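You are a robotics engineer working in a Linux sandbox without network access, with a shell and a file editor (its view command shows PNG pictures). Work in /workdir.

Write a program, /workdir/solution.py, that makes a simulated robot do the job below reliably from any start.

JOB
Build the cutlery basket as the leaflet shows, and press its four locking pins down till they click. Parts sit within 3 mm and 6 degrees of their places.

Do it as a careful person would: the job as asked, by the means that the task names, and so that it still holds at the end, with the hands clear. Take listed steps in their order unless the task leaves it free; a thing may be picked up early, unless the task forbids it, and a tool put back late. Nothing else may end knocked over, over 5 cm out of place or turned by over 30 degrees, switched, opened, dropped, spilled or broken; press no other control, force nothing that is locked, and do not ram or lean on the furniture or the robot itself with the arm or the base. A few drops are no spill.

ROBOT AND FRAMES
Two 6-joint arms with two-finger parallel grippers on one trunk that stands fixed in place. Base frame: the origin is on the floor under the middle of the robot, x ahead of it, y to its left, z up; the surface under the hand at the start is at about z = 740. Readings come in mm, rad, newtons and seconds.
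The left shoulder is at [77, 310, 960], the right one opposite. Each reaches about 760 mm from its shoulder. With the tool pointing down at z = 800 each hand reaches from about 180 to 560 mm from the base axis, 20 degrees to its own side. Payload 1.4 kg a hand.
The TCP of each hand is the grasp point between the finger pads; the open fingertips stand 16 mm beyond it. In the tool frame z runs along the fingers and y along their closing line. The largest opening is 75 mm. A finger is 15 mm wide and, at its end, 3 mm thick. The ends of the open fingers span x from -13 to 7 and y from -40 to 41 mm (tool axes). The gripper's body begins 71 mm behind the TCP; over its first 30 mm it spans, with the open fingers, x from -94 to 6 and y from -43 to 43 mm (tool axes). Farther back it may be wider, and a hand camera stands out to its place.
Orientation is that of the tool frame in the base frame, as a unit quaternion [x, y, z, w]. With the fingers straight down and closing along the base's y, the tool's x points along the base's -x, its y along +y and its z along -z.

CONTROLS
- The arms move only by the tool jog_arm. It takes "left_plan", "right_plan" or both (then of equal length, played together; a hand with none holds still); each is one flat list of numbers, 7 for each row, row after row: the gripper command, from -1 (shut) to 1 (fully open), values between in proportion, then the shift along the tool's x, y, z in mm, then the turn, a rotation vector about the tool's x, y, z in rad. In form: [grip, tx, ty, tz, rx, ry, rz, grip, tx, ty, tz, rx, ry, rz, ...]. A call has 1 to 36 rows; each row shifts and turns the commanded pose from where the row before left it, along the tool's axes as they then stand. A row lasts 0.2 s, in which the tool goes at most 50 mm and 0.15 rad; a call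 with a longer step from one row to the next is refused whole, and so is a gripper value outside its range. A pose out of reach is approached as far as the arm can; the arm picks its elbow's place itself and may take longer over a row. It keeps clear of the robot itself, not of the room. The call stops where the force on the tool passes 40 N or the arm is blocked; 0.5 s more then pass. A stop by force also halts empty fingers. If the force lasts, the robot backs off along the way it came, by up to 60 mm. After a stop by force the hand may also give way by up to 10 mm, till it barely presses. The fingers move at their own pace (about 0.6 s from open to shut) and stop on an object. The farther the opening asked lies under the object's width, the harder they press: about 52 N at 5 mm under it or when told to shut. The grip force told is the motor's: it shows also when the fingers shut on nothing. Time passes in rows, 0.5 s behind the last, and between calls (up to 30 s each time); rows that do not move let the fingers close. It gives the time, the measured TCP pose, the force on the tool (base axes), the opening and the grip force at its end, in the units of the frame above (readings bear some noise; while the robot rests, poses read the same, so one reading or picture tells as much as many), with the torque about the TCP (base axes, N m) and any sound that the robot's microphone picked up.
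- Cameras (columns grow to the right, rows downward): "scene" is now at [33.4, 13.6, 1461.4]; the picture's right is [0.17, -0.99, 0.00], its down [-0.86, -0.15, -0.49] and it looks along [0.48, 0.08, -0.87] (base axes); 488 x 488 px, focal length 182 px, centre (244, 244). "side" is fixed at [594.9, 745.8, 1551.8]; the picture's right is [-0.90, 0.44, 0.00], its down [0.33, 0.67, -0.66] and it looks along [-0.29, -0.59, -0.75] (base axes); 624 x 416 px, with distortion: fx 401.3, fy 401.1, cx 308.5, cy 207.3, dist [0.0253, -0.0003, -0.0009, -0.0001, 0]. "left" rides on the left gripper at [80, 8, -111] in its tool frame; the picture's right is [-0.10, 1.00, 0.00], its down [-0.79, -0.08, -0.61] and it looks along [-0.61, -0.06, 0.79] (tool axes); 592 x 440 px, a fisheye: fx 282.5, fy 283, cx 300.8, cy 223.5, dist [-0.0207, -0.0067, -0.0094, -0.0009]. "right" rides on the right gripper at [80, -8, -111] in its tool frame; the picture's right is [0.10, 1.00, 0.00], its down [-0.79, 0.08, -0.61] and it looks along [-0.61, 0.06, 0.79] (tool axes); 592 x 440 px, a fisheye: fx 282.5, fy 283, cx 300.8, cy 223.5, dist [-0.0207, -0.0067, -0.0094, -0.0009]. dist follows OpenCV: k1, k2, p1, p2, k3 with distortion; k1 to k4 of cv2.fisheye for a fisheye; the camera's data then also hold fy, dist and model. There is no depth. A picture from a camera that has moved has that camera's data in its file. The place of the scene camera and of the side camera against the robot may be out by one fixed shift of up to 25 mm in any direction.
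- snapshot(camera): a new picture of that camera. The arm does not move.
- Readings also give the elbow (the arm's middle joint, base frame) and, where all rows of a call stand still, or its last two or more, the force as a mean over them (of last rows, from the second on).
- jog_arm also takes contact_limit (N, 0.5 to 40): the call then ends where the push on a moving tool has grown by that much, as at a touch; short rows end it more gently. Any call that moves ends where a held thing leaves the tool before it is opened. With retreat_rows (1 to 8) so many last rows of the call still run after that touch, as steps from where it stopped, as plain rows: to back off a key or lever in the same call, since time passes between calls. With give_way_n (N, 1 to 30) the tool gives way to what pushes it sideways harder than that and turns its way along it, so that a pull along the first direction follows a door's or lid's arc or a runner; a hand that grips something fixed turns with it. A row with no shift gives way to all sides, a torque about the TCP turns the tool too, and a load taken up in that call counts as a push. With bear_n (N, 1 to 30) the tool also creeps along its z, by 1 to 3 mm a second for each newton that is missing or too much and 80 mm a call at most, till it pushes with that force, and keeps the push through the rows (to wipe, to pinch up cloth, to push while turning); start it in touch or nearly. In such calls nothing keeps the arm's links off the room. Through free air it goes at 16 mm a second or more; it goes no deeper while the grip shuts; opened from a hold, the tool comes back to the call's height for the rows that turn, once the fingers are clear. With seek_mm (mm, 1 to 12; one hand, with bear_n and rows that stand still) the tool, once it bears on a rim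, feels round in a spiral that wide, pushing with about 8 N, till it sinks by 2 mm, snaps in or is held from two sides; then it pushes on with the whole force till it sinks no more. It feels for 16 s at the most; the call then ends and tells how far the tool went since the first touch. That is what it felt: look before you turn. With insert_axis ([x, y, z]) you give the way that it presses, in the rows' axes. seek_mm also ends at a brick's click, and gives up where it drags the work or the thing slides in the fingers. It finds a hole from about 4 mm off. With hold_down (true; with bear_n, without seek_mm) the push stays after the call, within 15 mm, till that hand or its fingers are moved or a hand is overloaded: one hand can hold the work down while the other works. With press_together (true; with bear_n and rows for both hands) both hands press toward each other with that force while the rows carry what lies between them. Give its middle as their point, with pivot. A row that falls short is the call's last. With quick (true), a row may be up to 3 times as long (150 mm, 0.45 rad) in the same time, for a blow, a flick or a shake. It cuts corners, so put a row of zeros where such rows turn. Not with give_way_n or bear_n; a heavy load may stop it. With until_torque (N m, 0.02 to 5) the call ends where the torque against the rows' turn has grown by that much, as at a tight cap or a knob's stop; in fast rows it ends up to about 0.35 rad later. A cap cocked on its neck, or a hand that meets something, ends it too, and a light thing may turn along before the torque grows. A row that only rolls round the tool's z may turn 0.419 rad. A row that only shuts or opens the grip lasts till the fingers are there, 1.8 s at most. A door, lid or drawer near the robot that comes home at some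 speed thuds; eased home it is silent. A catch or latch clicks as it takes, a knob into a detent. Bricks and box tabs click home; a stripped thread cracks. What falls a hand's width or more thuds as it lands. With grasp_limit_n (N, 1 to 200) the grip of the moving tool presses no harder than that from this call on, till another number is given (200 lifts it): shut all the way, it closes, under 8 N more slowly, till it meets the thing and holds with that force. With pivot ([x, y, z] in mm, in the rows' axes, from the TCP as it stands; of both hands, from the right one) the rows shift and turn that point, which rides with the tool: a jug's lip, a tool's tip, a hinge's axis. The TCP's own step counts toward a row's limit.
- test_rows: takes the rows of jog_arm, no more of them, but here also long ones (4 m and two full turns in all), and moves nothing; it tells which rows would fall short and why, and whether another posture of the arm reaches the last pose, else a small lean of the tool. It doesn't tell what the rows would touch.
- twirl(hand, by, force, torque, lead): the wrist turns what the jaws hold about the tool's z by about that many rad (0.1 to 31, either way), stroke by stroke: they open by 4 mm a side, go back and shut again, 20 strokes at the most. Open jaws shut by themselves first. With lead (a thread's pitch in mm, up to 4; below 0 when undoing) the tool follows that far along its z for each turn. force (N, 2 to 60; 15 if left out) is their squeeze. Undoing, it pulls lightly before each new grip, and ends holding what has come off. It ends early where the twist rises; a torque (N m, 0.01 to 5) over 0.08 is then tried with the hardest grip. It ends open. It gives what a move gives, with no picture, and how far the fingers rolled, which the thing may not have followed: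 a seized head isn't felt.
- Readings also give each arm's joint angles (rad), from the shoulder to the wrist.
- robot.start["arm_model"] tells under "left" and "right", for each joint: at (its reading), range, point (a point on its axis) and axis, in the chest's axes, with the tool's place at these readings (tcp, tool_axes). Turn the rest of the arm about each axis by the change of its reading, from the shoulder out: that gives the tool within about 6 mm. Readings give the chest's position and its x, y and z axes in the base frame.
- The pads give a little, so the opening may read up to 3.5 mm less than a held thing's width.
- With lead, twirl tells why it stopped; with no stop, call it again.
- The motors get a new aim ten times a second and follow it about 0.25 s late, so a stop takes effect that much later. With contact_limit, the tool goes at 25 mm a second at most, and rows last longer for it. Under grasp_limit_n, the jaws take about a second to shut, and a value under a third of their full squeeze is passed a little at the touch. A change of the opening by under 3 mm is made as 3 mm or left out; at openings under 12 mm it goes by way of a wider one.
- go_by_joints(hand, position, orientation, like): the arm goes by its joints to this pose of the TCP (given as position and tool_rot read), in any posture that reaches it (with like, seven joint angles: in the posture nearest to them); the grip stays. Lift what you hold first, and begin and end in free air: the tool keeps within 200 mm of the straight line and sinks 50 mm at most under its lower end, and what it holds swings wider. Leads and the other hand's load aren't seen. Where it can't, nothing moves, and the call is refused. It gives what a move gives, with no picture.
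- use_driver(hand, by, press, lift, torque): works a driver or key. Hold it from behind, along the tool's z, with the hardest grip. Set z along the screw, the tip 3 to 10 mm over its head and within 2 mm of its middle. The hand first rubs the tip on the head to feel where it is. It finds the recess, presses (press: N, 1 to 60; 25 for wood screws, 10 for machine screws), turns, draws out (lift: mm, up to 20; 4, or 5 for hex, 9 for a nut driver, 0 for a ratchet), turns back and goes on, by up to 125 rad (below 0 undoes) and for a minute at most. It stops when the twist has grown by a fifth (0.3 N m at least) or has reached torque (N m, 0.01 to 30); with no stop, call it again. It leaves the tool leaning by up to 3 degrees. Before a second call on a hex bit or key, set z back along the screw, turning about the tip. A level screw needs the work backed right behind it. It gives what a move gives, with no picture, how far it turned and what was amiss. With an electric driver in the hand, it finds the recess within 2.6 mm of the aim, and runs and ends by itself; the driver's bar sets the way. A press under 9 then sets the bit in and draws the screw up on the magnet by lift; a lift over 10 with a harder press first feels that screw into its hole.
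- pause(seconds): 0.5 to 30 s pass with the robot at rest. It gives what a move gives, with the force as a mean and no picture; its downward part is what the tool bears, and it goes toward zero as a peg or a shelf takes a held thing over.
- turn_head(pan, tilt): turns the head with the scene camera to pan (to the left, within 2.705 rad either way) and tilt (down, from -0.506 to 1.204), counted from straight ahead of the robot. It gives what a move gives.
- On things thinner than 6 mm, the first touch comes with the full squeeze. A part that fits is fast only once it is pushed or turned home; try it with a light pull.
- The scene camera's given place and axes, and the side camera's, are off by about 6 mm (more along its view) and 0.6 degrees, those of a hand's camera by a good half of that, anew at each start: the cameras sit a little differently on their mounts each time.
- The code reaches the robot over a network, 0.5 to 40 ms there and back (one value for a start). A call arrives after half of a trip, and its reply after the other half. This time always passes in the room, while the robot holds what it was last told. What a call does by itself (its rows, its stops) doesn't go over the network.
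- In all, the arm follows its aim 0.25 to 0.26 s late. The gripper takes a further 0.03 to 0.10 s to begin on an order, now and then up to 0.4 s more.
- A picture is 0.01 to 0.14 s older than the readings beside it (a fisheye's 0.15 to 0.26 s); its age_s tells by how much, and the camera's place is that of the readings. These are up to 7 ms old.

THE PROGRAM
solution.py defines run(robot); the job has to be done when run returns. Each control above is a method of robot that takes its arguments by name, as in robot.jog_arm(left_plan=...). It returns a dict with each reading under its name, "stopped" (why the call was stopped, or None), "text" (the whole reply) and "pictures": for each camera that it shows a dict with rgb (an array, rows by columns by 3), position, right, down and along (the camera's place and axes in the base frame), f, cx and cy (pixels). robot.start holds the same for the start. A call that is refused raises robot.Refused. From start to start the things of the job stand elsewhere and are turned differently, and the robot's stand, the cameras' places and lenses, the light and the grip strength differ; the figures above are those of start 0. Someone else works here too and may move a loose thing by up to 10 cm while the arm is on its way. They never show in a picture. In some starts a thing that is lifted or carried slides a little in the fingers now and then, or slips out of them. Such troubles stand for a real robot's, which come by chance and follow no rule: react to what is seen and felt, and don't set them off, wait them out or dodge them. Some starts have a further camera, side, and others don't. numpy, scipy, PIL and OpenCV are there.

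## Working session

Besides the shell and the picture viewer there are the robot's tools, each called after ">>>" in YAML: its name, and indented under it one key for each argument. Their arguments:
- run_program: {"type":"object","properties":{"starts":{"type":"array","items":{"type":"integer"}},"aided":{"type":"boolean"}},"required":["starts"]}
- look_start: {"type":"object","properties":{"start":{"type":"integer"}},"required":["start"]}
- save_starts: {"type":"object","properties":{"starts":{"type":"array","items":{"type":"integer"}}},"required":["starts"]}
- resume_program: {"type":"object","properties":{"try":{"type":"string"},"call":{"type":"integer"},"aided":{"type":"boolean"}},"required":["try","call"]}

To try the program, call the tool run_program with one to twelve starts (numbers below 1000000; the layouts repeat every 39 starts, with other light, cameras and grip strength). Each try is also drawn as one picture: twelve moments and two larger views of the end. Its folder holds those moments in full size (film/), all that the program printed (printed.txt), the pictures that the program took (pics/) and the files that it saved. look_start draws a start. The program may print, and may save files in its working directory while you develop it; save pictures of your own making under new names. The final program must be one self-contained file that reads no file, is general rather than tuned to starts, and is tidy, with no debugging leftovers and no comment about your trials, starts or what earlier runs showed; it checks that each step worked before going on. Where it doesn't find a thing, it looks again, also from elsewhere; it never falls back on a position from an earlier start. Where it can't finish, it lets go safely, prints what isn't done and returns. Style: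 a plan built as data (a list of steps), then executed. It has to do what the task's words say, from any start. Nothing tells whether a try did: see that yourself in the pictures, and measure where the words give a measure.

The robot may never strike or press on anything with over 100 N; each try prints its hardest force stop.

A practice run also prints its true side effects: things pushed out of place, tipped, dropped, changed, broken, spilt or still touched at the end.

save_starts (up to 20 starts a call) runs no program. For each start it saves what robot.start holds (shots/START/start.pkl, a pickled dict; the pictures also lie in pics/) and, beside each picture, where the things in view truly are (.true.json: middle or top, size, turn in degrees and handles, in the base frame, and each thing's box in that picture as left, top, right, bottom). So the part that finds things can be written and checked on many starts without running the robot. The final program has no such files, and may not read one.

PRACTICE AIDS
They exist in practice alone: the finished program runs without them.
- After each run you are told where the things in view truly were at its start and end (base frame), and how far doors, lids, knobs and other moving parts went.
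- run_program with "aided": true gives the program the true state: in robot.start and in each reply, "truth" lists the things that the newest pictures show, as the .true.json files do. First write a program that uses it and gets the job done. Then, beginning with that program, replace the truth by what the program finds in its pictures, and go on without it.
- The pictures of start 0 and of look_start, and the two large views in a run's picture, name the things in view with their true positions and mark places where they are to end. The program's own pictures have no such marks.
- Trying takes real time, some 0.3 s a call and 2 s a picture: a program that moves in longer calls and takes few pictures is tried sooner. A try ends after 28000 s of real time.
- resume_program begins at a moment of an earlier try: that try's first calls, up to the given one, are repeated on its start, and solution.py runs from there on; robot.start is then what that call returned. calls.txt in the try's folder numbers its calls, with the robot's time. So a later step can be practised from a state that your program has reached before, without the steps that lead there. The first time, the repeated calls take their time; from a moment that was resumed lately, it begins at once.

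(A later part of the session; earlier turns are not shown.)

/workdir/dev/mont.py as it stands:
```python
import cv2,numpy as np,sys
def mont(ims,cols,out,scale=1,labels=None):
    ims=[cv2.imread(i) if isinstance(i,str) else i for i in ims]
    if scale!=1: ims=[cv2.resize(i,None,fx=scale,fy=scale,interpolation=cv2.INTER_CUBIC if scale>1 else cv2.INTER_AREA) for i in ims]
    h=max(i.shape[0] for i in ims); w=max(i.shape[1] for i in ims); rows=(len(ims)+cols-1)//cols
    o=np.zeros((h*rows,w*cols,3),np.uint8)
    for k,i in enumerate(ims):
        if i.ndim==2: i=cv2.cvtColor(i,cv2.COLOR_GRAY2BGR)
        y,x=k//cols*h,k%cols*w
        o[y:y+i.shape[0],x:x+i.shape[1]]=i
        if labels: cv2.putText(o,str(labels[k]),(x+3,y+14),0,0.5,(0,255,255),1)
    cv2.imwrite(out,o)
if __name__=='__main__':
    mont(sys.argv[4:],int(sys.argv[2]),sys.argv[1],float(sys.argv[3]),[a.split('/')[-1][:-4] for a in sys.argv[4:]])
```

View /tmp/m.png

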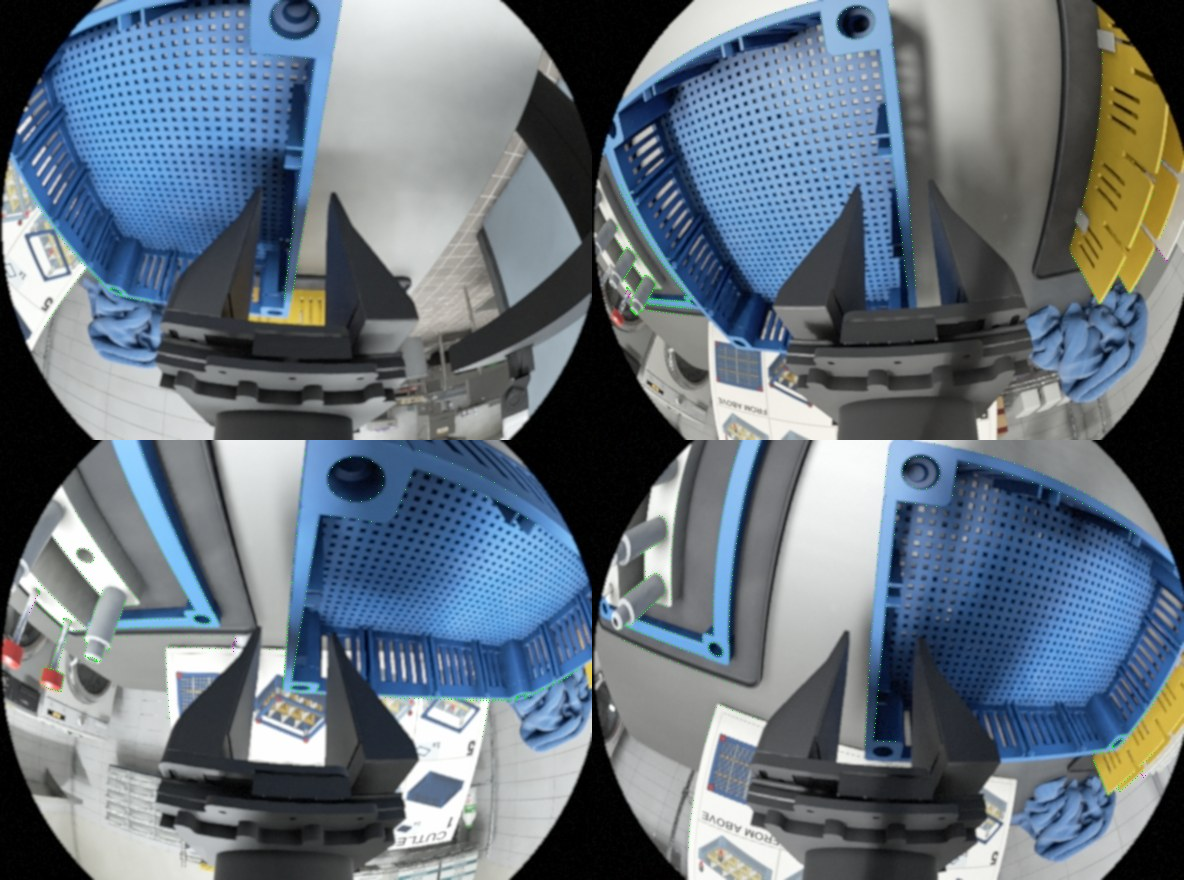

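```bash
cd /workdir/runs; for s in 34 22; do echo "== $s"; n=$(grep -n "TAKE pin" 016_start$s/log.txt | head -1 | cut -d: -f1); tail -n +$n 016_start$s/log.txt | cut -c1-190 | head -36; done
```

```text
== 34
[920|477] TAKE pin right cost 2.9 at [ 523.3 -413.5  749.6] tool z [0.62, -0.15, -0.77] phi -40 grip [-6.2  0.  92.7] 40 q [-0.2  0.5  1.9  0.1  1.5 -0. ]
[926|479]   v169 r raT:150/0.82(1.6) pi:57/0.72(1.4) t-e [ 0.5  0.4 -1. ] tilt 2
[929|480]   run 0 [-3.2  2.3 -3.8] 
[929|481]   v170 r raT:173/0.78(1.6) pi:54/0.66 t-e [ 0.4  0.  -1. ] tilt 2
[931|482]   run 0 [-1.6 -0.7 -0.7] 
[931|483]   v171 r pi:21/0.04! pi:57/0.64 t-e [ 0.4 -0.1 -1. ] tilt 2
[934|484]   run 0 [-0.1 -0.3  0.3] 
[934|485]   v172 r pi:21/0.06! pi:56/0.66 t-e [ 0.4 -0.2 -1. ] tilt 2
[938|486]   run 22 [ 1.3 -1.  -0.4] 
[940|487]   grip 0 22.4
[942|488] FIT pin seat [492.2  72.2 798.8] basket
[946|490]   v173 r ra:81/0.73(2.6) pi*:70/0.64 diT:53/0.96(1.5) le:82/0.87(1.5) rel [ -4.7   1.9 118.6] sd [0.5 0.6 0.7] in [55.3 -1.6 73.6] t-e [-3.1 -0.2 -0.4] tilt 1
[946|490] PRINT Setback: the basket isn't where it was
[948|491]   grip 32 32.2
[948|491] SEEK basket [400.4 -53.  741. ]
[952|493]   v174 r pi*:70/0.71 
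[956|495]   v175 r pi*:70/0.65 
[956|495] FOUND basket [401.2 -52.4 740.7]
[956|495] FIT pin seat [493.1  72.6 798.9] basket
[960|497]   v176 r pi*:70/0.61 rel [ -0.3   3.2 118.9] sd [1.3 1.3 1.1] in [55.4 -1.8 71.5] t-e [-0.2  2.8 -2. ] tilt 2
[960|497] PRINT Setback: the basket isn't where it was
[961|498]   grip 32 32.2
[961|498] SEEK basket [401.2 -52.4 740.8]
[965|500]   v177 r pi*:70/0.65 
[970|502]   v178 r pi*:70/0.70 
[970|502] FOUND basket [401.2 -52.4 741.3]
[970|502] FIT pin seat [492.9  72.5 800.1] basket
[973|504]   v179 r pi*:70/0.59 rel [  0.2   0.1 117.3] sd [1.2 1.3 1.1] in [55.3 -1.7 71.5] t-e [-0.6  1.9 -2.1] tilt 1
[973|504] PRINT Setback: the basket isn't where it was
[974|505]   grip 32 32.2
[974|505] SEEK basket [401.3 -52.4 741.3]
[979|507]   v180 r pi*:70/0.73 
[984|509]   v181 r pi*:70/0.59 
[984|509] FOUND basket [401.2 -52.3 740.5]
[984|509] FIT pin seat [ 523.8 -412.1  749.6] rail tray
[991|511]   v182 r raT:155/0.84(1.6) pi*:70/0.62 rel [-3.9  0.2 67.5] sd [0.8 0.3 0.7] in [55.1 -1.4 71.6] t-e [ 4.2 -0.9 -3.5] tilt 3
== 22
[1307|742] TAKE pin right cost 2.8 at [ 511.9 -421.6  748.4] tool z [0.59, -0.18, -0.79] phi -40 grip [-6.2  0.  92.7] 40 q [-0.3  0.5  1.9  0.1  1.6 -0. ]
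[1313|744]   v267 r raT:101/0.85(2.4) pi:58/0.84 t-e [-0.   1.1 -0.5] tilt 2
[1316|745]   run 0 [ 2.9 -5.7  5.7] 
[1316|746]   v268 r pi:68/0.69 t-e [-0.1  1.2 -0.6] tilt 2
[1318|747]   run 0 [ 0.3 -1.8  0.3] 
[1318|748]   v269 r pi:55/0.78 t-e [-0.2  1.3 -0.6] tilt 2
[1320|749]   run 0 [ 0.9 -0.7  1.6] 
[1320|750]   v270 r pi:54/0.79 t-e [-0.2  1.3 -0.6] tilt 2
[1325|751]   run 22 [ 0.6 -1.   0.7] 
[1326|752]   grip 0 22.2
[1328|753] FIT pin seat [441.6  97.5 798.6] basket
[1333|755]   v271 r ra:62/0.74(2.1) pi*:69/0.68(1.1) rel [ -2.   -5.5 124.5] sd [0.6 0.6 0.7] in [53.7  0.3 74. ] 
[1333|755] PRINT Setback: the basket isn't where it was
[1334|756]   grip 32 32.2
[1334|756] SEEK basket [347.9 -26.2 740.9]
[1339|758]   v272 r pi*:69/0.72 po:26/0.94(1.9) 
[1342|760]   v273 r pi*:69/0.67 
[1342|760] FOUND basket [348.2 -25.7 740.7]
[1342|760] FIT pin seat [441.8  98.1 799. ] basket
[1346|762]   v274 r ra:57/0.74(1.8) pi*:69/0.69 rel [ -0.9  -8.1 125. ] sd [1.3 1.2 1.2] in [53.7  0.1 71.6] 
[1346|762] PRINT Setback: the basket isn't where it was
[1348|763]   grip 32 32.2
[1348|763] SEEK basket [348.3 -25.6 740.7]
[1352|765]   v275 r pi*:69/0.72 
[1355|767]   v276 r pi*:69/0.71 
[1355|767] FOUND basket [348.1 -25.7 740.8]
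[1355|767] FIT pin seat [441.9  98.4 798. ] basket
[1360|769]   v277 r ra:66/0.73(1.9) pi*:69/0.62 rel [ -5.4  -6.3 123.7] sd [1.3 1.4 1.2] in [53.9  0.2 71.3] 
[1360|769] PRINT Setback: the basket isn't where it was
[1361|770]   grip 32 32.2
[1361|770] SEEK basket [348.2 -25.7 740.8]
[1366|772]   v278 r pi*:69/0.65 
[1370|774]   v279 r pi*:69/0.53 le:36/0.88(1.8) 
[1370|774] FOUND basket [348.4 -26.1 740.7]
[1370|774] FIT pin seat [ 512.2 -421.8  748.5] rail tray
[1374|775]   TEXT heard: thud
```

```bash
cd /workdir/runs; n=$(grep -n "^.984|509. FIT" 016_start34/log.txt | head -1 | cut -d: -f1); tail -n +$n 016_start34/log.txt | cut -c1-190 | head -32;  n=$(grep -n "^.1370|774. FIT" 016_start22/log.txt | head -1 | cut -d: -f1); tail -n +$n 016_start22/log.txt | cut -c1-190 | head -6
```

```text
[984|509] FIT pin seat [ 523.8 -412.1  749.6] rail tray
[991|511]   v182 r raT:155/0.84(1.6) pi*:70/0.62 rel [-3.9  0.2 67.5] sd [0.8 0.3 0.7] in [55.1 -1.4 71.6] t-e [ 4.2 -0.9 -3.5] tilt 3
[993|512]   run 0 [ 2.4 -1.2  1.6] 
[993|513]   v183 r raT:171/0.82(1.9) pi*:60/0.50 rel [-3.2 -0.7 40. ] sd [0.6 0.2 0.6] in [55.4 -1.5 70.9] t-e [ 5.1 -1.2 -5.1] tilt 3
[996|514]   run 0 [0.5 0.3 0.3] 
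[996|515]   v184 r pi*:63/0.41(2.3) rel [-7.2 -1.1 33.8] sd [3.1 0.7 0.7] in [64.4 -1.8 71.8] t-e [ 9.6 -1.6  2.1] tilt 3
[999|516]   run 0 [-0.4 -0.6  0.5] 
[999|517]   v185 r pi*:74/0.44 rel [-1.4  0.9 40. ] sd [0.7 0.4 0.5] in [65.2 -1.8 71.4] t-e [ 9.4 -1.8  2.1] tilt 1
[1002|518]   run 8 [-3.6  2.2 -4.3] 
[1004|519]   push 3 [ 527.7 -414.3  781.1] F [-2.1  0.4  9. ]
[1004|520]   v186 r pi*:60/0.54(1.2) rel [ 9.7 -0.8 39.3] sd [1.1 0.4 0.9] in [56.3 -1.3 69.9] t-e [ 6.9 -0.9 -4. ] tilt 1
[1008|522]   run 0 [ 0.7 -0.1  0.1] 
[1008|523]   v187 r pi*:60/0.40 rel [-3.5 -1.6 33.7] sd [0.9 0.3 0.4] in [62.4 -2.3 73.9] t-e [ 9.1 -1.3  2.3] tilt 3
[1011|524]   run 0 [-1.7 -0.1  0.2] 
[1011|525]   v188 r pi*:70/0.52 rel [ 5.3  1.3 47.8] sd [1.1 0.3 1.1] in [54.8 -1.6 71.1] t-e [ 4.6 -1.8 -4.7] tilt 4
[1013|526]   run 0 [ 0.5  0.9 -0.1] 
[1013|527]   v189 r pi*:59/0.51 rel [-5.4 -1.9 44.1] sd [1.  0.4 1. ] in [56.1 -1.6 65.6] t-e [11.2 -2.1 -8.2] tilt 4
[1016|528]   run 0 [-2.9 -0.1 -2.8] 
[1016|529]   v190 r pi*:69/0.55 rel [ 2.4  0.6 43.6] sd [0.8 0.3 0.9] in [56.1 -1.5 65.6] t-e [11.7 -2.3 -8.5] tilt 6
[1024|532]   v191 l ba:51/0.71(1.1) raT:283/0.71(2.1) pi*:67/0.73 rel [10.3  2.1 36.5] sd [0.5 0.7 0.4] in [55.  -1.  75.5] t-e [ 1.  -1.  -1.1] tilt 5
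[1028|533]   run 8 [1.2 0.3 2.5] 
[1029|534]   push 3 [ 522.2 -411.2  770. ] F [1.6 0.6 0.9]
[1029|535]   v192 r pi:23/0.10! pi*:47/0.50 rel [-1.9 -1.  21. ] sd [1.1 0.4 0.4] in [54.3 -0.9 75.1] t-e [ 0.6  0.2 -0.9] tilt 2
[1029|536]   v193 l ba:50/0.69 pi*:49/0.69 rel [-1.9 -0.9 21. ] sd [0.5 0.3 0.3] in [54.3 -0.9 75.2] t-e [ 0.7  0.1 -0.9] tilt 2
[1031|537]   push 3 [ 523.1 -412.1  770.7] F [ 1.  -0.7  1.4]
[1034|539]   push 8 [ 523.6 -411.3  748.2] F [-1.9  0.5 12.1]
[1036|540]   push 0 [ 526.2 -411.1  750. ] F [-1.6  0.3  4.8]
[1038|541]   grip 40 40.3
[1040|543]   v194 l ba:49/0.70 pi:68/0.75(1.8) rel [-0.1 -0.3  0.8] sd [0.7 1.  0.6]  t-e [ 0.4 -1.2 -1.7] tilt 4
[1040|544]   v195 r pi:21/0.06! pi:54/0.76(1.1) rel [ 0.  -0.4  0.2] sd [0.6 0.5 0.4]  t-e [ 0.   0.  -1.1] tilt 4
[1040|544] TAKE pin right cost 2.8 at [ 525.3 -412.1  749.7] tool z [0.61, -0.13, -0.78] phi -40 grip [-6.2  0.  92.7] 40 q [-0.3  0.5  1.8  0.1  1.5  0. ]
[1050|548]   v196 r pi:55/0.82 t-e [-0.1  0.3 -0.6] tilt 4
[1370|774] FIT pin seat [ 512.2 -421.8  748.5] rail tray
[1374|775]   TEXT heard: thud
[1374|775]   TEXT stopped in row 13 (right hand): the held thing left the tool; the commanded pose is now the measured one
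[1374|775] PRINT Setback: the right arm was stopped in row 13 (right hand): the held thing left the tool; the commanded pose is now the measured one
[1375|776]   grip 32 31.8
[1376|777]   grip 32 32.2
```

```bash
cd /workdir/runs; for s in 26 30; do echo "== $s"; grep -B7 -A3 "the long divider isn't where" 016_start$s/log.txt | cut -c1-230; done
```

```text
== 26
[327|138]   push 6 [495.6  22.8 741.8] F [0.4 1.  9.4]
[329|139]   push 0 [496.1  21.9 743. ] F [0.4 1.  4.5]
[330|140]   grip 24 24.4
[332|142]   v50 r ba:409/0.57 lo:63/0.81(4.0) lo:71/0.06! sh:65/0.21! sh:57/0.28! sh:57/0.13! rel [ 1.6  2.9 -1.1][1.6 0.7 0.2] sd [1.3 0.5 0.9]  t-e [-3.4  0.6  1.3] tilt 0
[332|143]   v51 l ba:216/0.70(2.0) lo:76/0.64(1.6) rel [ 1.8  1.1 -0.2][1.8 0.5 0.6] sd [0.5 0.5 0.7]  t-e [-1.9  0.9  0.6] tilt 0
[332|143] TAKE long divider left cost 1.9 at [541.5 222.6 743.8] tool z [0.21, -0.04, -0.98] phi -15 grip [-4.5  0.  69. ] 24 q [0.1 0.9 1.2 0.8 1.5 0. ]
[342|146]   v52 l ba:237/0.46(3.8) diT:27/0.27! lo:78/0.00! sh:65/0.33! t-e [ 1.  90.5 -0.5] tilt 0
[342|146] PRINT Setback: the long divider isn't where it was
[344|147]   grip 32 31.7
[345|148]   grip 32 32.3
[345|148] SEEK long divider [541.5 222.8 743.8]
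== 30
[558|274]   push 6 [333.3  50.6 744.2] F [-0.4  0.1 10.8]
[560|275]   push 0 [333.6  49.8 744.6] F [-0.6 -0.2  4.5]
[561|276]   grip 24 24.0
[563|278]   v101 r ba:275/0.87 lo:50/0.74(1.7) lo:41/0.00! rel [ 0.6 -0.9  0.1][ 0.6 -0.5  2.1] sd [0.6 0.8 2.2]  t-e [-0.4  0.4 -0.1] tilt 0
[563|279]   v102 l ba:222/0.67 lo:104/0.72 lo:68/0.05! rel [ 0.1 -0.9  0.9][ 0.1 -0.9  0.8] sd [0.4 0.6 1.8]  t-e [-0.3  0.1  0.2] tilt 0
[563|279] TAKE long divider right cost 2.1 at [430.5  78.4 744.5] tool z [0.01, 0.26, -0.97] phi -15 grip [-16.5   0.   69. ] 24 q [ 0.8  1.   0.9  1.   1.4 -0.8]
[576|282]   v103 r ba:199/0.86(1.4) lo:63/0.00! t-e [-31.1 -32.4   0.5] tilt 0
[576|282] PRINT Setback: the long divider isn't where it was
[578|283]   grip 32 32.6
[579|284]   grip 32 32.0
[579|284] SEEK long divider [430.5  78.3 744.5]
```

```bash
cd /workdir/runs; awk '/TAKE basket/{f=1} f' 016_start30/log.txt | grep -v "  run\|  grip" | cut -c1-220 | head -44
```

```text
[392|188] TAKE basket left cost 2.1 at [531.   97.4 740.3] tool z [-0.0, -0.0, -1.0] phi 0 grip [-37. -99.  58.] 36 q [ 0.5  0.8  1.4  1.   1.5 -0.9]
[408|191]   v69 l ba:251/0.67(2.4) 
[410|193]   v70 l ba:187/0.56(1.4) 
[421|197] PRINT Setback: the basket has slipped out
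[423|199] SEEK basket [394.7  77.7 756.5]
[426|201]   TRUEMOVE cutlery basket [530.  90. 775.] [395.  73. 775.]
[426|201]   v71 l ba:187/0.56(1.4) t-e [  1.3   0.2 -15.4] tilt 0
[429|203]   v72 l ba:187/0.56(1.4) 
[433|205]   v73 l ba:187/0.56(1.4) le:53/0.92(4.1) 
[436|207]   v74 l ba:187/0.56(1.4) le:27/0.91(2.3) 
[436|207]   discover basket 1.2 [397.1  78.4 740. ]
[436|207] FOUND basket [397.1  78.4 740. ]
[436|207] TAKE long divider left cost 1.9 at [497.4 342.4 743.9] tool z [0.26, 0.02, -0.96] phi -15 grip [-4.5  0.  69. ] 24 q [-0.1  0.7  1.5  0.7  1.5  0. ]
[444|209]   v75 l ba:127/0.56(3.0) ra:44/0.43(5.2) lo:40/0.85(2.3) diT:24/0.95(2.4) lo:106/0.70 sh:36/0.24! le:96/0.82(1.7) 
[447|211]   v76 l ba:108/0.59(2.0) lo:106/0.72 sh:32/0.32! 
[454|214] FIT long divider seat [430.7  78.5 744. ] basket
[460|216]   v77 l ba:283/0.63(3.0) lo*:42/0.90 rel [ -4.2  -2.  101.5][-4.3 -3.5 95. ] sd [0.6 2.4 3.9] in [13.7 -0.7 67.8] t-e [ 0.7 -1.  -6.2] tilt 1
[462|218]   v78 l ba:261/0.66(1.7) lo*:27/0.84 rel [-0.5 -0.1 71.1][-0.5 -1.3 69.7] sd [0.4 2.3 3.7] in [13.7 -0.5 67.6] t-e [ 0.5 -1.9 -6.4] tilt 1
[465|220]   v79 l ba:262/0.69 lo*:42/0.90(1.3) rel [-3.6 -3.9 75.3][-3.7 -2.7 67.4] sd [0.3 2.2 3.3] in [15.1 -0.6 67.8] t-e [-0.1 -2.2 -6.4] tilt 1
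[468|222]   v80 l ba:262/0.66 lo*:28/0.92 rel [-3.3  0.2 72.2][-3.3  0.4 70.4] sd [0.3 2.2 3.2] in [15.5 -0.5 67.7] t-e [ 0.5 -2.7 -6.3] tilt 2
[471|224]   v81 l ba:261/0.65 lo*:29/0.90 rel [ 0.9  0.8 72. ][ 0.9  0.6 72. ] sd [0.3 2.1 3.1] in [15.8 -0.5 67.8] t-e [ 0.5 -2.7 -6. ] tilt 2
[476|226]   v82 r ba:172/0.68(2.9) lo*:90/0.86 rel [ 4.3  0.5 61. ][ 4.1  1.8 70.5] sd [0.7 0.4 0.7] in [15.   0.1 74. ] t-e [-0.7  0.2 -0.7] tilt 2
[481|228]   push 3 [428.9  79.8 794.6] F [ 1.2 -0.5  0.6]
[481|229]   v83 l ba:255/0.66 lo*:40/0.82 rel [-1.5 -0.7 51.1][-1.5 -1.5 50.8] sd [0.4 1.  1.4] in [15.  -0.4 73.4] t-e [ 0.6 -1.2 -1. ] tilt 0
[481|230]   v84 r ba:172/0.77 lo*:101/0.83(1.5) rel [-0.1 -0.8 50.9][-0.1 -1.2 51.2] sd [0.3 0.3 0.5] in [13.9 -0.3 73.6] t-e [ 0.5  0.2 -1.1] tilt 0
[483|231]   push 3 [428.9  79.1 794.2] F [0.7 0.2 0.6]
[487|233]   push 6 [428.5  78.7 745.1] F [-0.2  0.  10.9]
[488|234]   push 0 [429.1  78.1 745.6] F [-0.5 -0.2  5.8]
[491|237]   v85 r ba:305/0.78 lo:80/0.88(2.0) rel [ 1.1  2.4 -0.6][ 1.  -0.1  1.8] sd [1.1 0.5 1.2]  t-e [-1.3  1.1  0.4] tilt 0
[491|238]   v86 l ba:219/0.67(1.2) lo:66/0.83 rel [0.7 1.1 0.2][0.7 0.5 0.9] sd [0.5 0.4 0.6]  t-e [-0.7  0.9  0.4] tilt 0
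[491|238] TAKE long divider left cost 1.8 at [492.5 385.8 744.3] tool z [0.26, 0.02, -0.97] phi -15 grip [-4.5  0.  69. ] 24 q [-0.2  0.8  1.5  0.7  1.5 -0.1]
[502|241]   v87 l ba:103/0.66(2.4) lo:64/0.78 
[505|243]   v88 l ba:82/0.67 lo:106/0.80 sh:41/0.17! 
[508|245]   v89 l ba:83/0.64 lo:106/0.75 sh:41/0.17! 
[515|248] FIT long divider seat [363.1  80.  743.9] basket
[521|250]   TRUEMOVE cutlery basket [395.  73. 775.] [365.  43. 775.]
[521|250]   v90 l ba:269/0.06! ra:147/0.66(2.3) lo*:45/0.62(4.8) lo:73/0.00! rel [-2.3 -3.5 80.7][-2.3 -2.6 80.3] sd [0.9 5.1 7.4] in [17.6 -1.6 85. ] t-e [33.4 30.5 -3.5] tilt 4
[521|250] PRINT Setback: the basket isn't where it was
[522|251] SEEK basket [396.3  79.6 739.9]
[525|253]   v91 l ba:269/0.06! lo*:31/0.64 le:35/0.89(4.2) 
[528|255]   v92 l ba:269/0.06! lo*:31/0.56 
[528|255]   discover basket 1.04 [366.1  49.3 740. ]
[528|255] FOUND basket [366.1  49.3 740. ]
[528|255] FIT long divider seat [333.   51.3 744. ] basket
```

```bash
cd /workdir/runs; for s in 38 5 22 34; do echo "== $s"; grep -B3 "TEXT stopped" 016_start$s/log.txt | cut -c1-150; done; grep -c "thud" 016_start*/log.txt
```

```text
== 38
[156|73]   v26 l ba:164/0.70 lo:103/0.82 
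[160|74]   run 22 [ 0.  -0.4 -0. ] 
[161|75]   grip 0 3.4
[163|76]   TEXT stopped in row 6 (left hand): the held thing left the tool; the commanded pose is now the measured one
== 5
[620|294]   run 22 [-0.4  0.1  0.1] 
[622|295]   grip 0 3.1
[624|296] FIT short divider seat [295.2   3.9 744.4] basket
[626|297]   TEXT stopped in row 6 (left hand): the held thing left the tool; the commanded pose is now the measured one
--
[1062|555]   v197 l ba:141/0.69 pi*:48/0.49(3.8) pi:35/0.26! rel [10.3  4.4 75.3] sd [0.7 0.7 4.1] in [75.   0.4 43. ] t-e [-10.6  -3.1  -1.2] tilt 34
[1064|556]   push 8 [473.4 -75.1 817.2] F [-2.5 -1.2  7.5]
[1067|557]   TEXT stops so far: 1
[1067|557]   TEXT stopped in row 9 (right hand): the arm was blocked (hand on something outside); the commanded pose is now the measured one
== 22
[600|331]   v114 r ba:221/0.59(1.2) t-e [-2.6 -0.4 -0.5] tilt 0
[604|332]   run 22 [-0.3 -0.3  0.1] 
[605|333]   grip 0 10.4
[607|334]   TEXT stopped in row 7 (right hand): the held thing left the tool; the commanded pose is now the measured one
--
[942|529]   v191 l ba:43/0.66(1.3) sh:102/0.80 
[946|530]   run 22 [-0.2 -0.3 -0.6] 
[947|531]   grip 0 3.0
[949|532]   TEXT stopped in row 7 (left hand): the held thing left the tool; the commanded pose is now the measured one
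--
[1370|774] FOUND basket [348.4 -26.1 740.7]
[1370|774] FIT pin seat [ 512.2 -421.8  748.5] rail tray
[1374|775]   TEXT heard: thud
[1374|775]   TEXT stopped in row 13 (right hand): the held thing left the tool; the commanded pose is now the measured one
== 34
[1077|560]   v200 r pi*:70/0.63 pi:32/0.84(2.4) 
[1077|560] FOUND basket [401.3 -51.6 740.9]
[1077|560] FIT pin seat [ 525.4 -411.8  749.4] rail tray
[1082|561]   TEXT stopped in row 19 (right hand): the held thing left the tool; the commanded pose is now the measured one
016_start0/log.txt:0
016_start1/log.txt:0
016_start14/log.txt:0
016_start2/log.txt:0
016_start22/log.txt:1
016_start26/log.txt:0
016_start30/log.txt:0
016_start34/log.txt:0
016_start38/log.txt:0
016_start4/log.txt:0
016_start5/log.txt:0
016_start9/log.txt:0
```

```bash
cd /workdir/runs; grep -A14 "^.626|297.   TEXT" 016_start5/log.txt | cut -c1-170; sed -n '294,299p' 016_start5/calls.txt; sed -n '773,776p' 016_start22/calls.txt;  sed -n '559,562p' 016_start34/calls.txt; cd /workdir/dev; python3 mont.py /tmp/m.png 3 0.7 ../runs/016_start22/v27[89].jpg ../runs/016_start22/v280.jpg ../runs/016_start34/v199.jpg ../runs/016_start34/v20[01].jpg
```

```text
[626|297]   TEXT stopped in row 6 (left hand): the held thing left the tool; the commanded pose is now the measured one
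[626|297] PRINT Setback: the left arm was stopped in row 6 (left hand): the held thing left the tool; the commanded pose is now the measured one
[626|298]   grip 42 41.6
[628|299]   grip 32 31.9
[628|299] SEEK short divider [362.5 345.8 834.1]
[630|301]   v105 l sh:67/0.88 
[633|303]   v106 l sh:67/0.88 
[637|305]   v107 l sh:67/0.88 le:35/0.87(5.2) 
[641|307]   v108 l pi:42/0.89(2.7) sh:67/0.88 
[641|307] FOUND short divider [339.3 408.1 755.7]
[641|307] TAKE short divider left cost 1.7 at [339.3 408.1 755.7] tool z [0.11, 0.02, -0.99] phi 0 grip [-15.   0.  70.] 24 q [-0.3  0.3  2.1  0.7  1.6 -0.2]
[646|309]   v109 l ba:161/0.55(2.1) sh:77/0.93(1.9) 
[648|310]   run 0 [ 0.6 -0.1 -0.6] 
[648|311]   v110 l ba:127/0.54(1.2) sh:67/0.88 
[652|312]   run 22 [0.7 0.  0.5] 
294 620.3 s jog_arm
295 621.5 s jog_arm
296 623.6 s jog_arm
297 625.5 s jog_arm
298 626.4 s jog_arm
299 627.5 s jog_arm
773 1370.5 s jog_arm
774 1370.5 s snapshot
775 1374.0 s jog_arm
776 1375.1 s jog_arm
559 1076.8 s jog_arm
560 1076.9 s snapshot
561 1081.8 s jog_arm
562 1083.0 s jog_arm
```

View /tmp/m.png

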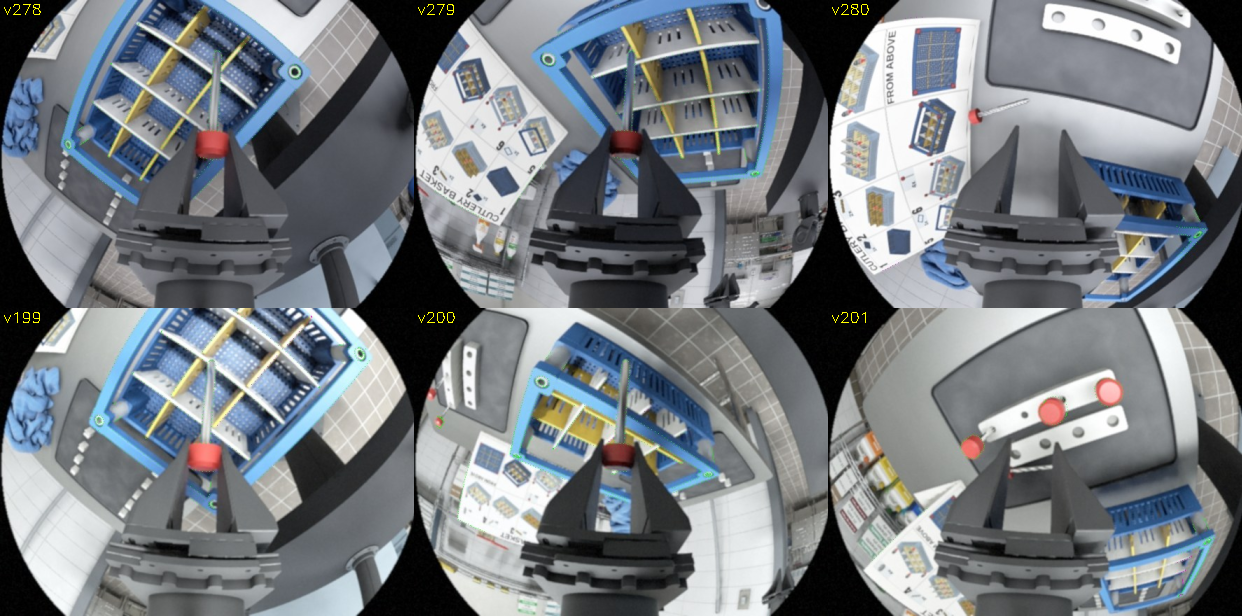

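```bash
cd /workdir/runs; for s in 1 2 5; do echo "== $s"; n=$(grep -n "TAKE pin" 016_start$s/log.txt | head -1 | cut -d: -f1); tail -n +$n 016_start$s/log.txt | grep -v "  run 0\|  grip" | sed 's/ le:[^ ]*//; s/ sd \[[^]]*\]//' | cut -c1-150 | sed -n '5,19p'; done
```

```text
== 1
[724|391]   run 22 [ 1.  -0.  -1.3] 
[727|393] FIT pin seat [515.   42.5 798.5] basket
[732|395]   v134 r ra:88/0.71(2.0) pi*:70/0.73 rel [ -3.4   1.1 116.5] in [55.1  0.5 76.1] t-e [-1.3 -0.8 -0.4] tilt 1
[734|397]   v135 r ba:51/0.71(2.5) pi*:70/0.62 rel [-4.   1.8 81.6] in [55.3  0.4 75.5] t-e [-0.5  0.7 -1.5] tilt 1
[737|399]   v136 r ba:53/0.69 pi*:70/0.65 rel [-2.3 -1.9 82.1] in [55.6  0.4 74.8] t-e [-0.1  1.4 -2. ] tilt 1
[739|401]   v137 r ba:46/0.74 pi*:70/0.59 rel [-0.6 -1.  86.6] in [55.8  0.4 74.5] t-e [ 0.5  0.8 -1.5] tilt 1
[742|403]   v138 r ba:39/0.71 pi*:70/0.63 rel [ 0.6  0.8 90.2] in [55.8  0.4 74.2] t-e [ 0.7  1.2 -2.1] tilt 0
[745|404]   run 9 [-0.3  1.   3.6] 
[747|405]   push 3 [513.4  39.5 853.9] F [1.1 1.5 0.9]
[747|406]   v139 r ba:66/0.71(1.1) pi*:57/0.65 rel [-1.8 -2.2 66.5] in [56.1  0.3 73.8] t-e [ 0.4  1.8 -2.4] tilt 1
[748|407]   push 8 [510.2  37.2 848.9] F [0.6 0.9 0.9]
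[752|409]   push 8 [504.4  33.8 791.2] F [-1.  -0.9 12.9]
[754|410]   push 0 [505.7  35.2 793.3] F [-2.3 -2.8  4.6]
[757|413]   TRUEMOVE cutlery basket [382. -50. 775.] [378. -53. 775.]
[757|413]   v140 r ba:75/0.67(3.5) pi:40/0.76(1.2) diT:41/0.81(2.9) rel [-5.  -5.4  6.3]  t-e [ 4.2  4.6 -2.1] tilt 0
== 2
[694|374]   run 22 [-0.3  0.2  0.7] 
[697|376] FIT pin seat [500.4 -34.9 797.7] basket
[701|378]   v133 r ba:117/0.65(1.2) pi*:69/0.62(1.2) rel [ -0.7  -1.  115.5] in [42.7  0.2 82. ] t-e [-1.1  0.2  0.2] tilt 0
[703|380]   v134 r ba:133/0.66(2.2) pi*:69/0.56 rel [-3.3  1.7 86.5] in [42.9  0.2 81.5] t-e [-1.   0.7 -0.8] tilt 0
[706|382]   v135 r ba:119/0.66 pi*:69/0.63 rel [ 0.   0.5 87.5] in [43.1  0.2 81.1] t-e [0.  0.4 0.1] tilt 1
[709|383]   run 9 [-0.8 -0.4 -1.9] 
[711|384]   push 3 [497.6 -37.  855.8] F [2.5 1.5 1.4]
[711|385]   v136 r ba:130/0.69 pi*:57/0.66 rel [-2.6 -0.9 68.7] in [43.2  0.2 80.9] t-e [-0.3  0.5 -1. ] tilt 0
[712|386]   push 8 [494.3 -39.  852.3] F [2.3 1.5 0.8]
[716|388]   push 8 [493.9 -38.  792.2] F [-0.4 -1.2 11. ]
[718|389]   push 0 [495.5 -37.4 794.3] F [ 0.1 -0.9  4.2]
[721|392]   v137 r ba:131/0.71(1.4) pi:38/0.82(1.3) rel [-3.6 -1.   6.7]  t-e [1.4 1.1 0. ] tilt 0
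[721|392] TAKE pin left cost 3.7 at [ 254.2 -306.6  749.2] tool z [-0.07, -0.74, -0.66] phi -50 grip [-6.5  0.  91.6] 40 q [ 1.2  1.   1.   0.3  1.2 -
[735|396]   v138 l raT:139/0.79(1.9) pi:67/0.16! pi:64/0.31! pi:69/0.58(2.0) t-e [-2.3  0.1 -1.1] tilt 4
[735|396] PRINT Setback: the pin isn't where it was
== 5
[970|499]   v176 r ba:97/0.54 ra:87/0.35! pi:50/0.77 t-e [ 0.   0.3 -0.9] tilt 2
[974|500]   run 22 [-0.5  0.3 -1. ] 
[977|502] FIT pin seat [500.3 -55.4 798.1] basket
[981|504]   v177 r ba:118/0.64(1.1) pi*:68/0.67 rel [ -2.3   2.5 118.1] in [45.6 -0.2 81.4] t-e [ 0.2  1.1 -0.4] tilt 1
[984|506]   v178 r ba:128/0.64(1.1) pi*:60/0.66 rel [-2.7 -0.8 74.3] in [45.7 -0.2 81. ] t-e [ 0.9  1.6 -1.5] tilt 0
[986|508]   v179 r ba:120/0.66 pi*:68/0.64(1.1) rel [-2.  -0.3 82.3] in [46.5 -0.2 80.3] t-e [ 1.4  2.2 -1.6] tilt 0
[989|510]   v180 r ba:115/0.66 pi*:68/0.55 rel [ 0.1  0.4 86.2] in [46.4 -0.2 80.2] t-e [ 0.5  1.8 -1.5] tilt 2
[992|511]   run 9 [1.8 0.9 1.5] 
[994|512]   push 3 [495.8 -59.5 854.2] F [ 1.4  1.3 -0.2]
[994|513]   v181 r ba:128/0.70 pi*:54/0.66 rel [-4.6 -2.  66.5] in [46.2 -0.3 80.4] t-e [ 1.1  1.6 -1.7] tilt 1
[995|514]   push 8 [492.3 -61.3 849.7] F [2.9 0.2 2.1]
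[999|516]   push 8 [491.3 -59.8 792.6] F [-1.9 -0.2 13.9]
[1000|517]   push 0 [492.8 -58.8 793.8] F [-2.3 -1.7  6.1]
[1005|520]   TRUEMOVE cutlery basket [358.  14. 775.] [355.  14. 775.]
[1005|520]   v182 r ba:123/0.67(4.0) pi:38/0.89(1.1) rel [-4.8 -1.5  5.3]  t-e [ 2.6  0.3 -0.4] tilt 1
```

```bash
cd /workdir/runs; n=$(grep -n "^.735|396. PRINT" 016_start2/log.txt | head -1 | cut -d: -f1); tail -n +$n 016_start2/log.txt | grep -v "  run 0\|  grip" | sed 's/ le:[^ ]*//; s/ sd \[[^]]*\]//' | cut -c1-170 | head -38
```

```text
[735|396] PRINT Setback: the pin isn't where it was
[737|398] SEEK pin [ 254.1 -306.5  749.2]
[749|402]   v139 r pi:67/0.16! pi:34/0.05! t-e [-2.3  0.1 -1.1] tilt 4
[752|404]   v140 r ra:284/0.52(1.7) pi:67/0.16! pi:38/0.63(4.4) pi:39/0.15! po:24/0.55(2.2) t-e [-2.3  0.  -1.1] tilt 4
[752|404] FOUND pin [ 252.3 -305.5  747.9]
[752|404] TAKE pin left cost 3.7 at [ 252.3 -305.5  747.9] tool z [-0.05, -0.75, -0.66] phi -50 grip [-6.5  0.  91.6] 40 q [ 1.2  1.   1.1  0.2  1.2 -0.3]
[764|408]   v141 l raT:138/0.81(1.7) pi:67/0.67 pi:69/0.21! pi:68/0.58(2.0) t-e [ 1.8  0.9 -0.1] tilt 4
[767|410]   v142 l raT:150/0.75(1.9) pi:66/0.65(1.7) pi:69/0.30! t-e [ 1.6  1.4 -0.1] tilt 4
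[770|412]   v143 l pi:65/0.66(1.1) pi:68/0.29! t-e [ 1.6  1.9 -0.1] tilt 4
[774|413]   run 22 [-0.4  0.5 -1.8] 
[777|415] FIT pin seat [462.7 142.6 798. ] basket
[782|417]   v144 l ba:84/0.61 pi*:79/0.76 rel [ -2.1   2.5 112.5] in [69.9 -0.4 62.8] t-e [-2.6  0.8  1.9] tilt 0
[785|419]   v145 l ba:75/0.65(2.4) pi*:79/0.63 rel [-1.4  0.6 82.4] in [70.  -0.4 62.8] t-e [-3.2  1.5  0.9] tilt 1
[788|421]   v146 l ba:81/0.61 pi*:79/0.67 rel [-1.1  0.3 86.1] in [70.  -0.4 62.7] t-e [-3.1  1.5  1.2] tilt 2
[790|423]   v147 l ba:78/0.62 pi*:79/0.70 rel [-0.7  1.  85. ] in [70.1 -0.4 62.6] t-e [-2.3  0.9  2.4] tilt 2
[793|425]   v148 l ba:79/0.62 pi*:79/0.62 rel [ 0.6 -0.  87.7] in [70.1 -0.4 62.6] t-e [-2.6  1.8  1.6] tilt 2
[796|426]   run 9 [ 0.8 -0.2  1.4] 
[798|427]   push 3 [456.3 143.6 850.4] F [ 0.8 -1.3  1.2]
[798|428]   v149 l ba:84/0.57(1.7) pi*:55/0.68 rel [-4.5  2.8 63.6] in [69.6 -0.3 62.1] t-e [-2.4  0.9  0.7] tilt 1
[800|429]   push 8 [449.1 145.5 838.6] F [ 2.7 -1.3  1.4]
[803|431]   push 8 [449.1 147.9 788.9] F [-4.9  2.4 12.5]
[805|432]   push 0 [452.  147.8 791.3] F [-3.6  1.2  3. ]
[808|435]   TRUEMOVE cutlery basket [359.  27. 775.] [353.  29. 775.]
[808|435]   v150 l ba:96/0.41(3.2) ra:162/0.42(2.0) pi:40/0.66(1.0) pi:42/0.64(2.0) sh:31/0.24! po:25/0.20! rel [-8.3  6.8  4.8]  t-e [ 2.   1.  -0.4] tilt 1
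[808|435] TAKE pin left cost 2.0 at [453.3 146.8 792.7] tool z [0.25, -0.15, -0.96] phi -20 grip [-4.9  0.  94.6] 40 q [ 0.4  0.5  1.6  0.7  1.5 -0.2]
[812|437]   v151 l ba:209/0.35! ra:194/0.42(4.0) pi:48/0.74(1.2) lo:40/0.37! sh:51/0.39! sh:37/0.71(1.6) t-e [1.9 1.2 0.5] tilt 1
[814|439]   v152 l ba:195/0.43(2.8) pi:39/0.91 t-e [0.6 1.7 1. ] tilt 1
[819|440]   run 22 [-0.1 -0.8 -1.6] 
[822|442] FIT pin seat [461.  142.4 797.9] basket
[825|444]   TRUEMOVE cutlery basket [353.  29. 775.] [390.  53. 817.]
[825|444]   v153 l ba:193/0.05! ra:240/0.03! pi*:67/0.25! pi:40/0.00! lo:36/0.00! lo:66/0.01! sh:56/0.12! sh:52/0.11! sh:43/0.11! po:37/0.15! rel [ 2.9 28.5 87.2] in [28.
[825|444] PRINT Setback: the basket isn't where it was
[826|445] SEEK basket [356.9  26.9 740.3]
[836|448]   TRUEMOVE cutlery basket [390.  53. 817.] [343. 439. 851.]
[836|448]   v154 r ba:193/0.05! ra:195/0.00! pi*:0/0.00! pi:22/0.83(2.9) lo:35/0.00! lo:32/0.00! sh:29/0.00! sh:40/0.00! sh:33/0.00! po:21/0.10! 
[842|451]   v155 r ba:193/0.05! ra:279/0.02! pi*:0/0.00! lo:36/0.00! lo:56/0.00! sh:40/0.00! sh:40/0.00! sh:40/0.00! 
[842|451]   discover basket 0.76 [672. 424. 740.]
[842|451] PRINT Setback: the basket is lost
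```

```bash
cd /workdir/runs; f(){ sed 's/ le:[^ ]*//; s/ sd \[[^]]*\]//; s/ ba:[^ ]*//; s/ raT*:[^ ]*//g; s/ pi:[^ ]*//g' | cut -c1-175; }; for s in 5 30 22; do echo "== $s"; grep -B7 "don't get round" 016_start$s/log.txt | grep "TAKE\|run 22\|PRINT\| v" | f | head -14; done
```

```text
== 5
[264|103]   v39 l po:74/0.71 t-e [1.  1.1 1. ] tilt 90
[266|105]   v40 l po:75/0.74 t-e [1.2 1.2 1. ] tilt 90
[269|107]   v41 l po:69/0.67 t-e [1.4 1.3 1.1] tilt 90
[273|108]   run 22 [ 0.2  2.  -5.1] 
[273|108] PRINT Setback: the fingers don't get round the post
[332|139]   v51 r po:79/0.85 rel [-0.  -1.8  4.3]  t-e [-0.2 -1.1 -5.2] tilt 117
[332|139] TAKE post right cost 5.9 at [ 363.6 -208.2  770.4] tool z [-0.0, -0.36, -0.93] phi -40 grip [-7.4  0.  20.2] 42 q [ 0.6  0.7  1.8  0.9  1.9 -1. ]
[342|142]   v52 r po:84/0.79(1.7) t-e [-0.4  0.3 -1.8] tilt 117
[344|144]   v53 r po:82/0.77 t-e [-0.5  0.4 -1.1] tilt 117
[348|145]   run 22 [ -1.   -0.2 -16.6] 
[348|145] PRINT Setback: the fingers don't get round the post
== 30
[329|156]   v59 r po:80/0.77 t-e [-0.  -1.2  0.3] tilt 116
[332|158]   v60 r po:82/0.81 t-e [-0.1 -1.3  0.5] tilt 116
[334|160]   v61 r po:81/0.83 t-e [-0.1 -1.4  0.7] tilt 116
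[339|161]   run 22 [-0.2 -0.7 -8. ] 
[339|161] PRINT Setback: the fingers don't get round the post
== 22
[98|38]   v16 r po:74/0.70 t-e [ 0.5  1.3 -1.3] tilt 90
[101|40]   v17 r po:75/0.64 t-e [ 0.4  1.4 -1.2] tilt 90
[104|42]   v18 r po:75/0.66 t-e [ 0.5  1.4 -1.2] tilt 90
[108|43]   run 22 [ -1.1   0.6 -10.1] 
[108|43] PRINT Setback: the fingers don't get round the post
[208|98] TAKE post right cost 6.2 at [ 409.9 -311.4  766. ] tool z [-0.01, -0.31, -0.95] phi -50 grip [-8.1  0.  18.8] 42 q [ 0.3  0.7  1.9  0.7  1.8 -1.3]
[218|101]   v37 r po:66/0.63(1.2) t-e [ 0.1 -4.7  4.1] tilt 90
[220|103]   v38 r po:73/0.52 t-e [ 0.  -4.5  3.7] tilt 90
[223|105]   v39 r po:73/0.55 t-e [-0.  -4.3  3.2] tilt 90
[227|106]   run 22 [ -2.7  -0.3 -22.5] 
[227|106] PRINT Setback: the fingers don't get round the post
[1211|684]   v248 r po:72/0.83 t-e [-0.8  0.  -1.8] tilt 0
[1213|686]   v249 r po:72/0.84 t-e [-0.8  0.1 -1.7] tilt 0
[1216|688]   v250 r po:72/0.81 t-e [-0.8  0.1 -1.8] tilt 0
```

```bash
cd /workdir/runs; grep "TAKE post" 016_start30/log.txt | head -4 | cut -c1-170; grep "TAKE post" 016_start22/log.txt | cut -c1-170;  grep "TAKE post" 016_start5/log.txt | head -6| cut -c1-170; cd ../dev; python3 mont.py /tmp/m.png 3 0.8 ../runs/016_start30/v061.jpg ../runs/016_start5/v053.jpg ../runs/016_start5/v041.jpg ../runs/016_start22/v018.jpg ../runs/016_start22/v039.jpg ../runs/016_start22/v250.jpg
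```

```text
[101|38] TAKE post right cost 8.7 at [579.2 -66.9 772. ] tool z [0.01, 0.32, -0.95] phi 60 grip [ 5.4  0.  16.6] 42 q [0.3 1.2 0.7 1.  1.3 1.8]
[175|67] TAKE post right cost 2.6 at [ 574.9 -198.9  789.9] tool z [0.14, 0.23, -0.96] phi -15 grip [-3.4  0.  11.2] 42 q [ 0.2  1.   1.   0.9  1.4 -0.9]
[221|94] TAKE post right cost 7.1 at [ 524.9 -149.   766.7] tool z [0.0, -0.23, -0.97] phi -50 grip [-8.1  0.  12.8] 42 q [ 0.5  1.3  0.7  1.3  1.8 -1.1]
[277|127] TAKE post right cost 9.2 at [429.1 -60.1 752.8] tool z [-0.02, 0.28, -0.96] phi -70 grip [-8.5  0.   9.9] 42 q [0.4 0.8 1.8 0.5 1.3 1.8]
[73|34] TAKE post right cost 10.1 at [ 517.2 -224.   749.7] tool z [-0.1, 0.48, -0.87] phi -60 grip [-11.9   0.   13.4] 42 q [-0.1  1.2  1.   1.1  1.   1.2]
[112|46] TAKE post right cost 8.7 at [ 516.5 -223.7  752.1] tool z [0.12, -0.56, -0.82] phi 50 grip [ 7.3  0.  10. ] 42 q [0.3 1.  1.3 0.9 2.1 1.6]
[161|73] TAKE post right cost 9.9 at [ 437.2 -223.1  750.5] tool z [0.01, 0.38, -0.92] phi 70 grip [10.3  0.  22.9] 42 q [ 0.1  0.7  1.9  0.6  1.1 -1.5]
[208|98] TAKE post right cost 6.2 at [ 409.9 -311.4  766. ] tool z [-0.01, -0.31, -0.95] phi -50 grip [-8.1  0.  18.8] 42 q [ 0.3  0.7  1.9  0.7  1.8 -1.3]
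[231|109] TAKE post right cost 7.8 at [ 409.9 -315.4  765.9] tool z [-0.02, -0.57, -0.82] phi 40 grip [ 5.4  0.  27.1] 42 q [0.2 0.6 1.9 0.8 2.1 1.8]
[465|256] TAKE post right cost 8.7 at [ 406.3 -314.3  763.9] tool z [-0.03, -0.42, -0.91] phi 50 grip [ 7.3  0.  26. ] 42 q [0.1 0.6 1.9 0.7 2.  1.7]
[1019|571] TAKE post right cost 2.8 at [ 462.8 -368.4  785.9] tool z [0.49, -0.14, -0.86] phi -30 grip [-3.6  0.  10.2] 42 q [-0.2  0.5  2.1  0.   1.6  0. ]
[1095|617] TAKE post right cost 2.3 at [ 361.5 -365.9  785.3] tool z [0.06, -0.26, -0.96] phi -15 grip [-3.4  0.  11.2] 42 q [-0.2  0.3  2.2  0.5  1.8  1. ]
[1151|649] TAKE post right cost 2.3 at [ 411.9 -366.9  785.2] tool z [0.06, -0.26, -0.96] phi -15 grip [-3.4  0.  11.2] 42 q [-0.2  0.5  2.   0.6  1.8  1.1]
[1200|678] TAKE post right cost 2.4 at [ 511.6 -367.1  785.6] tool z [0.0, -0.0, -1.0] phi 0 grip [-3.  0. 12.] 42 q [-0.1  1.   1.1  1.   1.5 -0.9]
[1224|692] TAKE post right cost 2.4 at [ 511.5 -367.4  785.6] tool z [0.07, -0.25, -0.97] phi -15 grip [-3.4  0.  11.2] 42 q [-0.2  0.8  1.4  0.8  1.8  1.1]
[125|41] TAKE post right cost 2.3 at [ 496.3 -145.6  774.8] tool z [0.24, 0.06, -0.97] phi -15 grip [-3.4  0.  11.2] 42 q [0.3 0.9 1.3 0.7 1.6 0. ]
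[195|70] TAKE post right cost 6.3 at [ 309.4 -367.6  763.5] tool z [0.0, 0.62, -0.78] phi -30 grip [-8.6  0.  24.9] 42 q [-0.7  0.8  1.8  1.   1.1  0.7]
[245|97] TAKE post left cost 15.8 at [ 364.1 -125.   752.7] tool z [0.51, 0.18, -0.84] phi -60 grip [-11.9   0.   13.4] 28 q [ 1.2  1.4  0.6  1.2  2.1 -1.1]
[277|111] TAKE post right cost 12.2 at [ 363.6 -123.8  750.3] tool z [0.25, 0.23, -0.94] phi 70 grip [10.3  0.  16.9] 28 q [ 0.5  0.5  2.2  0.2  1.5 -0.3]
[332|139] TAKE post right cost 5.9 at [ 363.6 -208.2  770.4] tool z [-0.0, -0.36, -0.93] phi -40 grip [-7.4  0.  20.2] 42 q [ 0.6  0.7  1.8  0.9  1.9 -1. ]
[352|148] TAKE post right cost 8.0 at [ 363.9 -209.7  766.3] tool z [-0.17, -0.39, -0.9] phi 40 grip [ 5.4  0.  27.1] 42 q [0.4 0.7 1.7 1.1 1.9 1.8]
```

View /tmp/m.png

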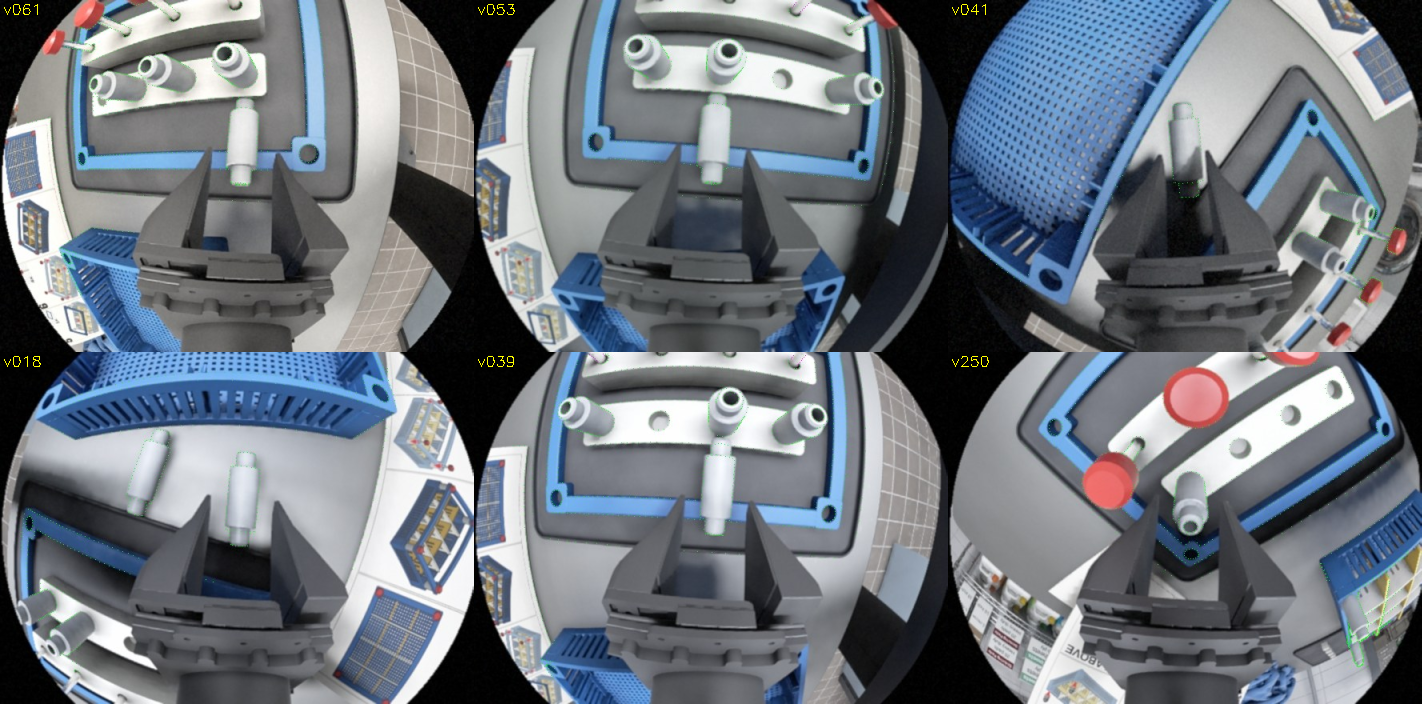

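```bash
cd /workdir/dev; python3 mont.py /tmp/m.png 2 1.15 ../runs/016_start4/v171.jpg ../runs/016_start30/v082.jpg ../runs/016_start34/v191.jpg ../runs/016_start30/v084.jpg
```

```text
(no output)
```

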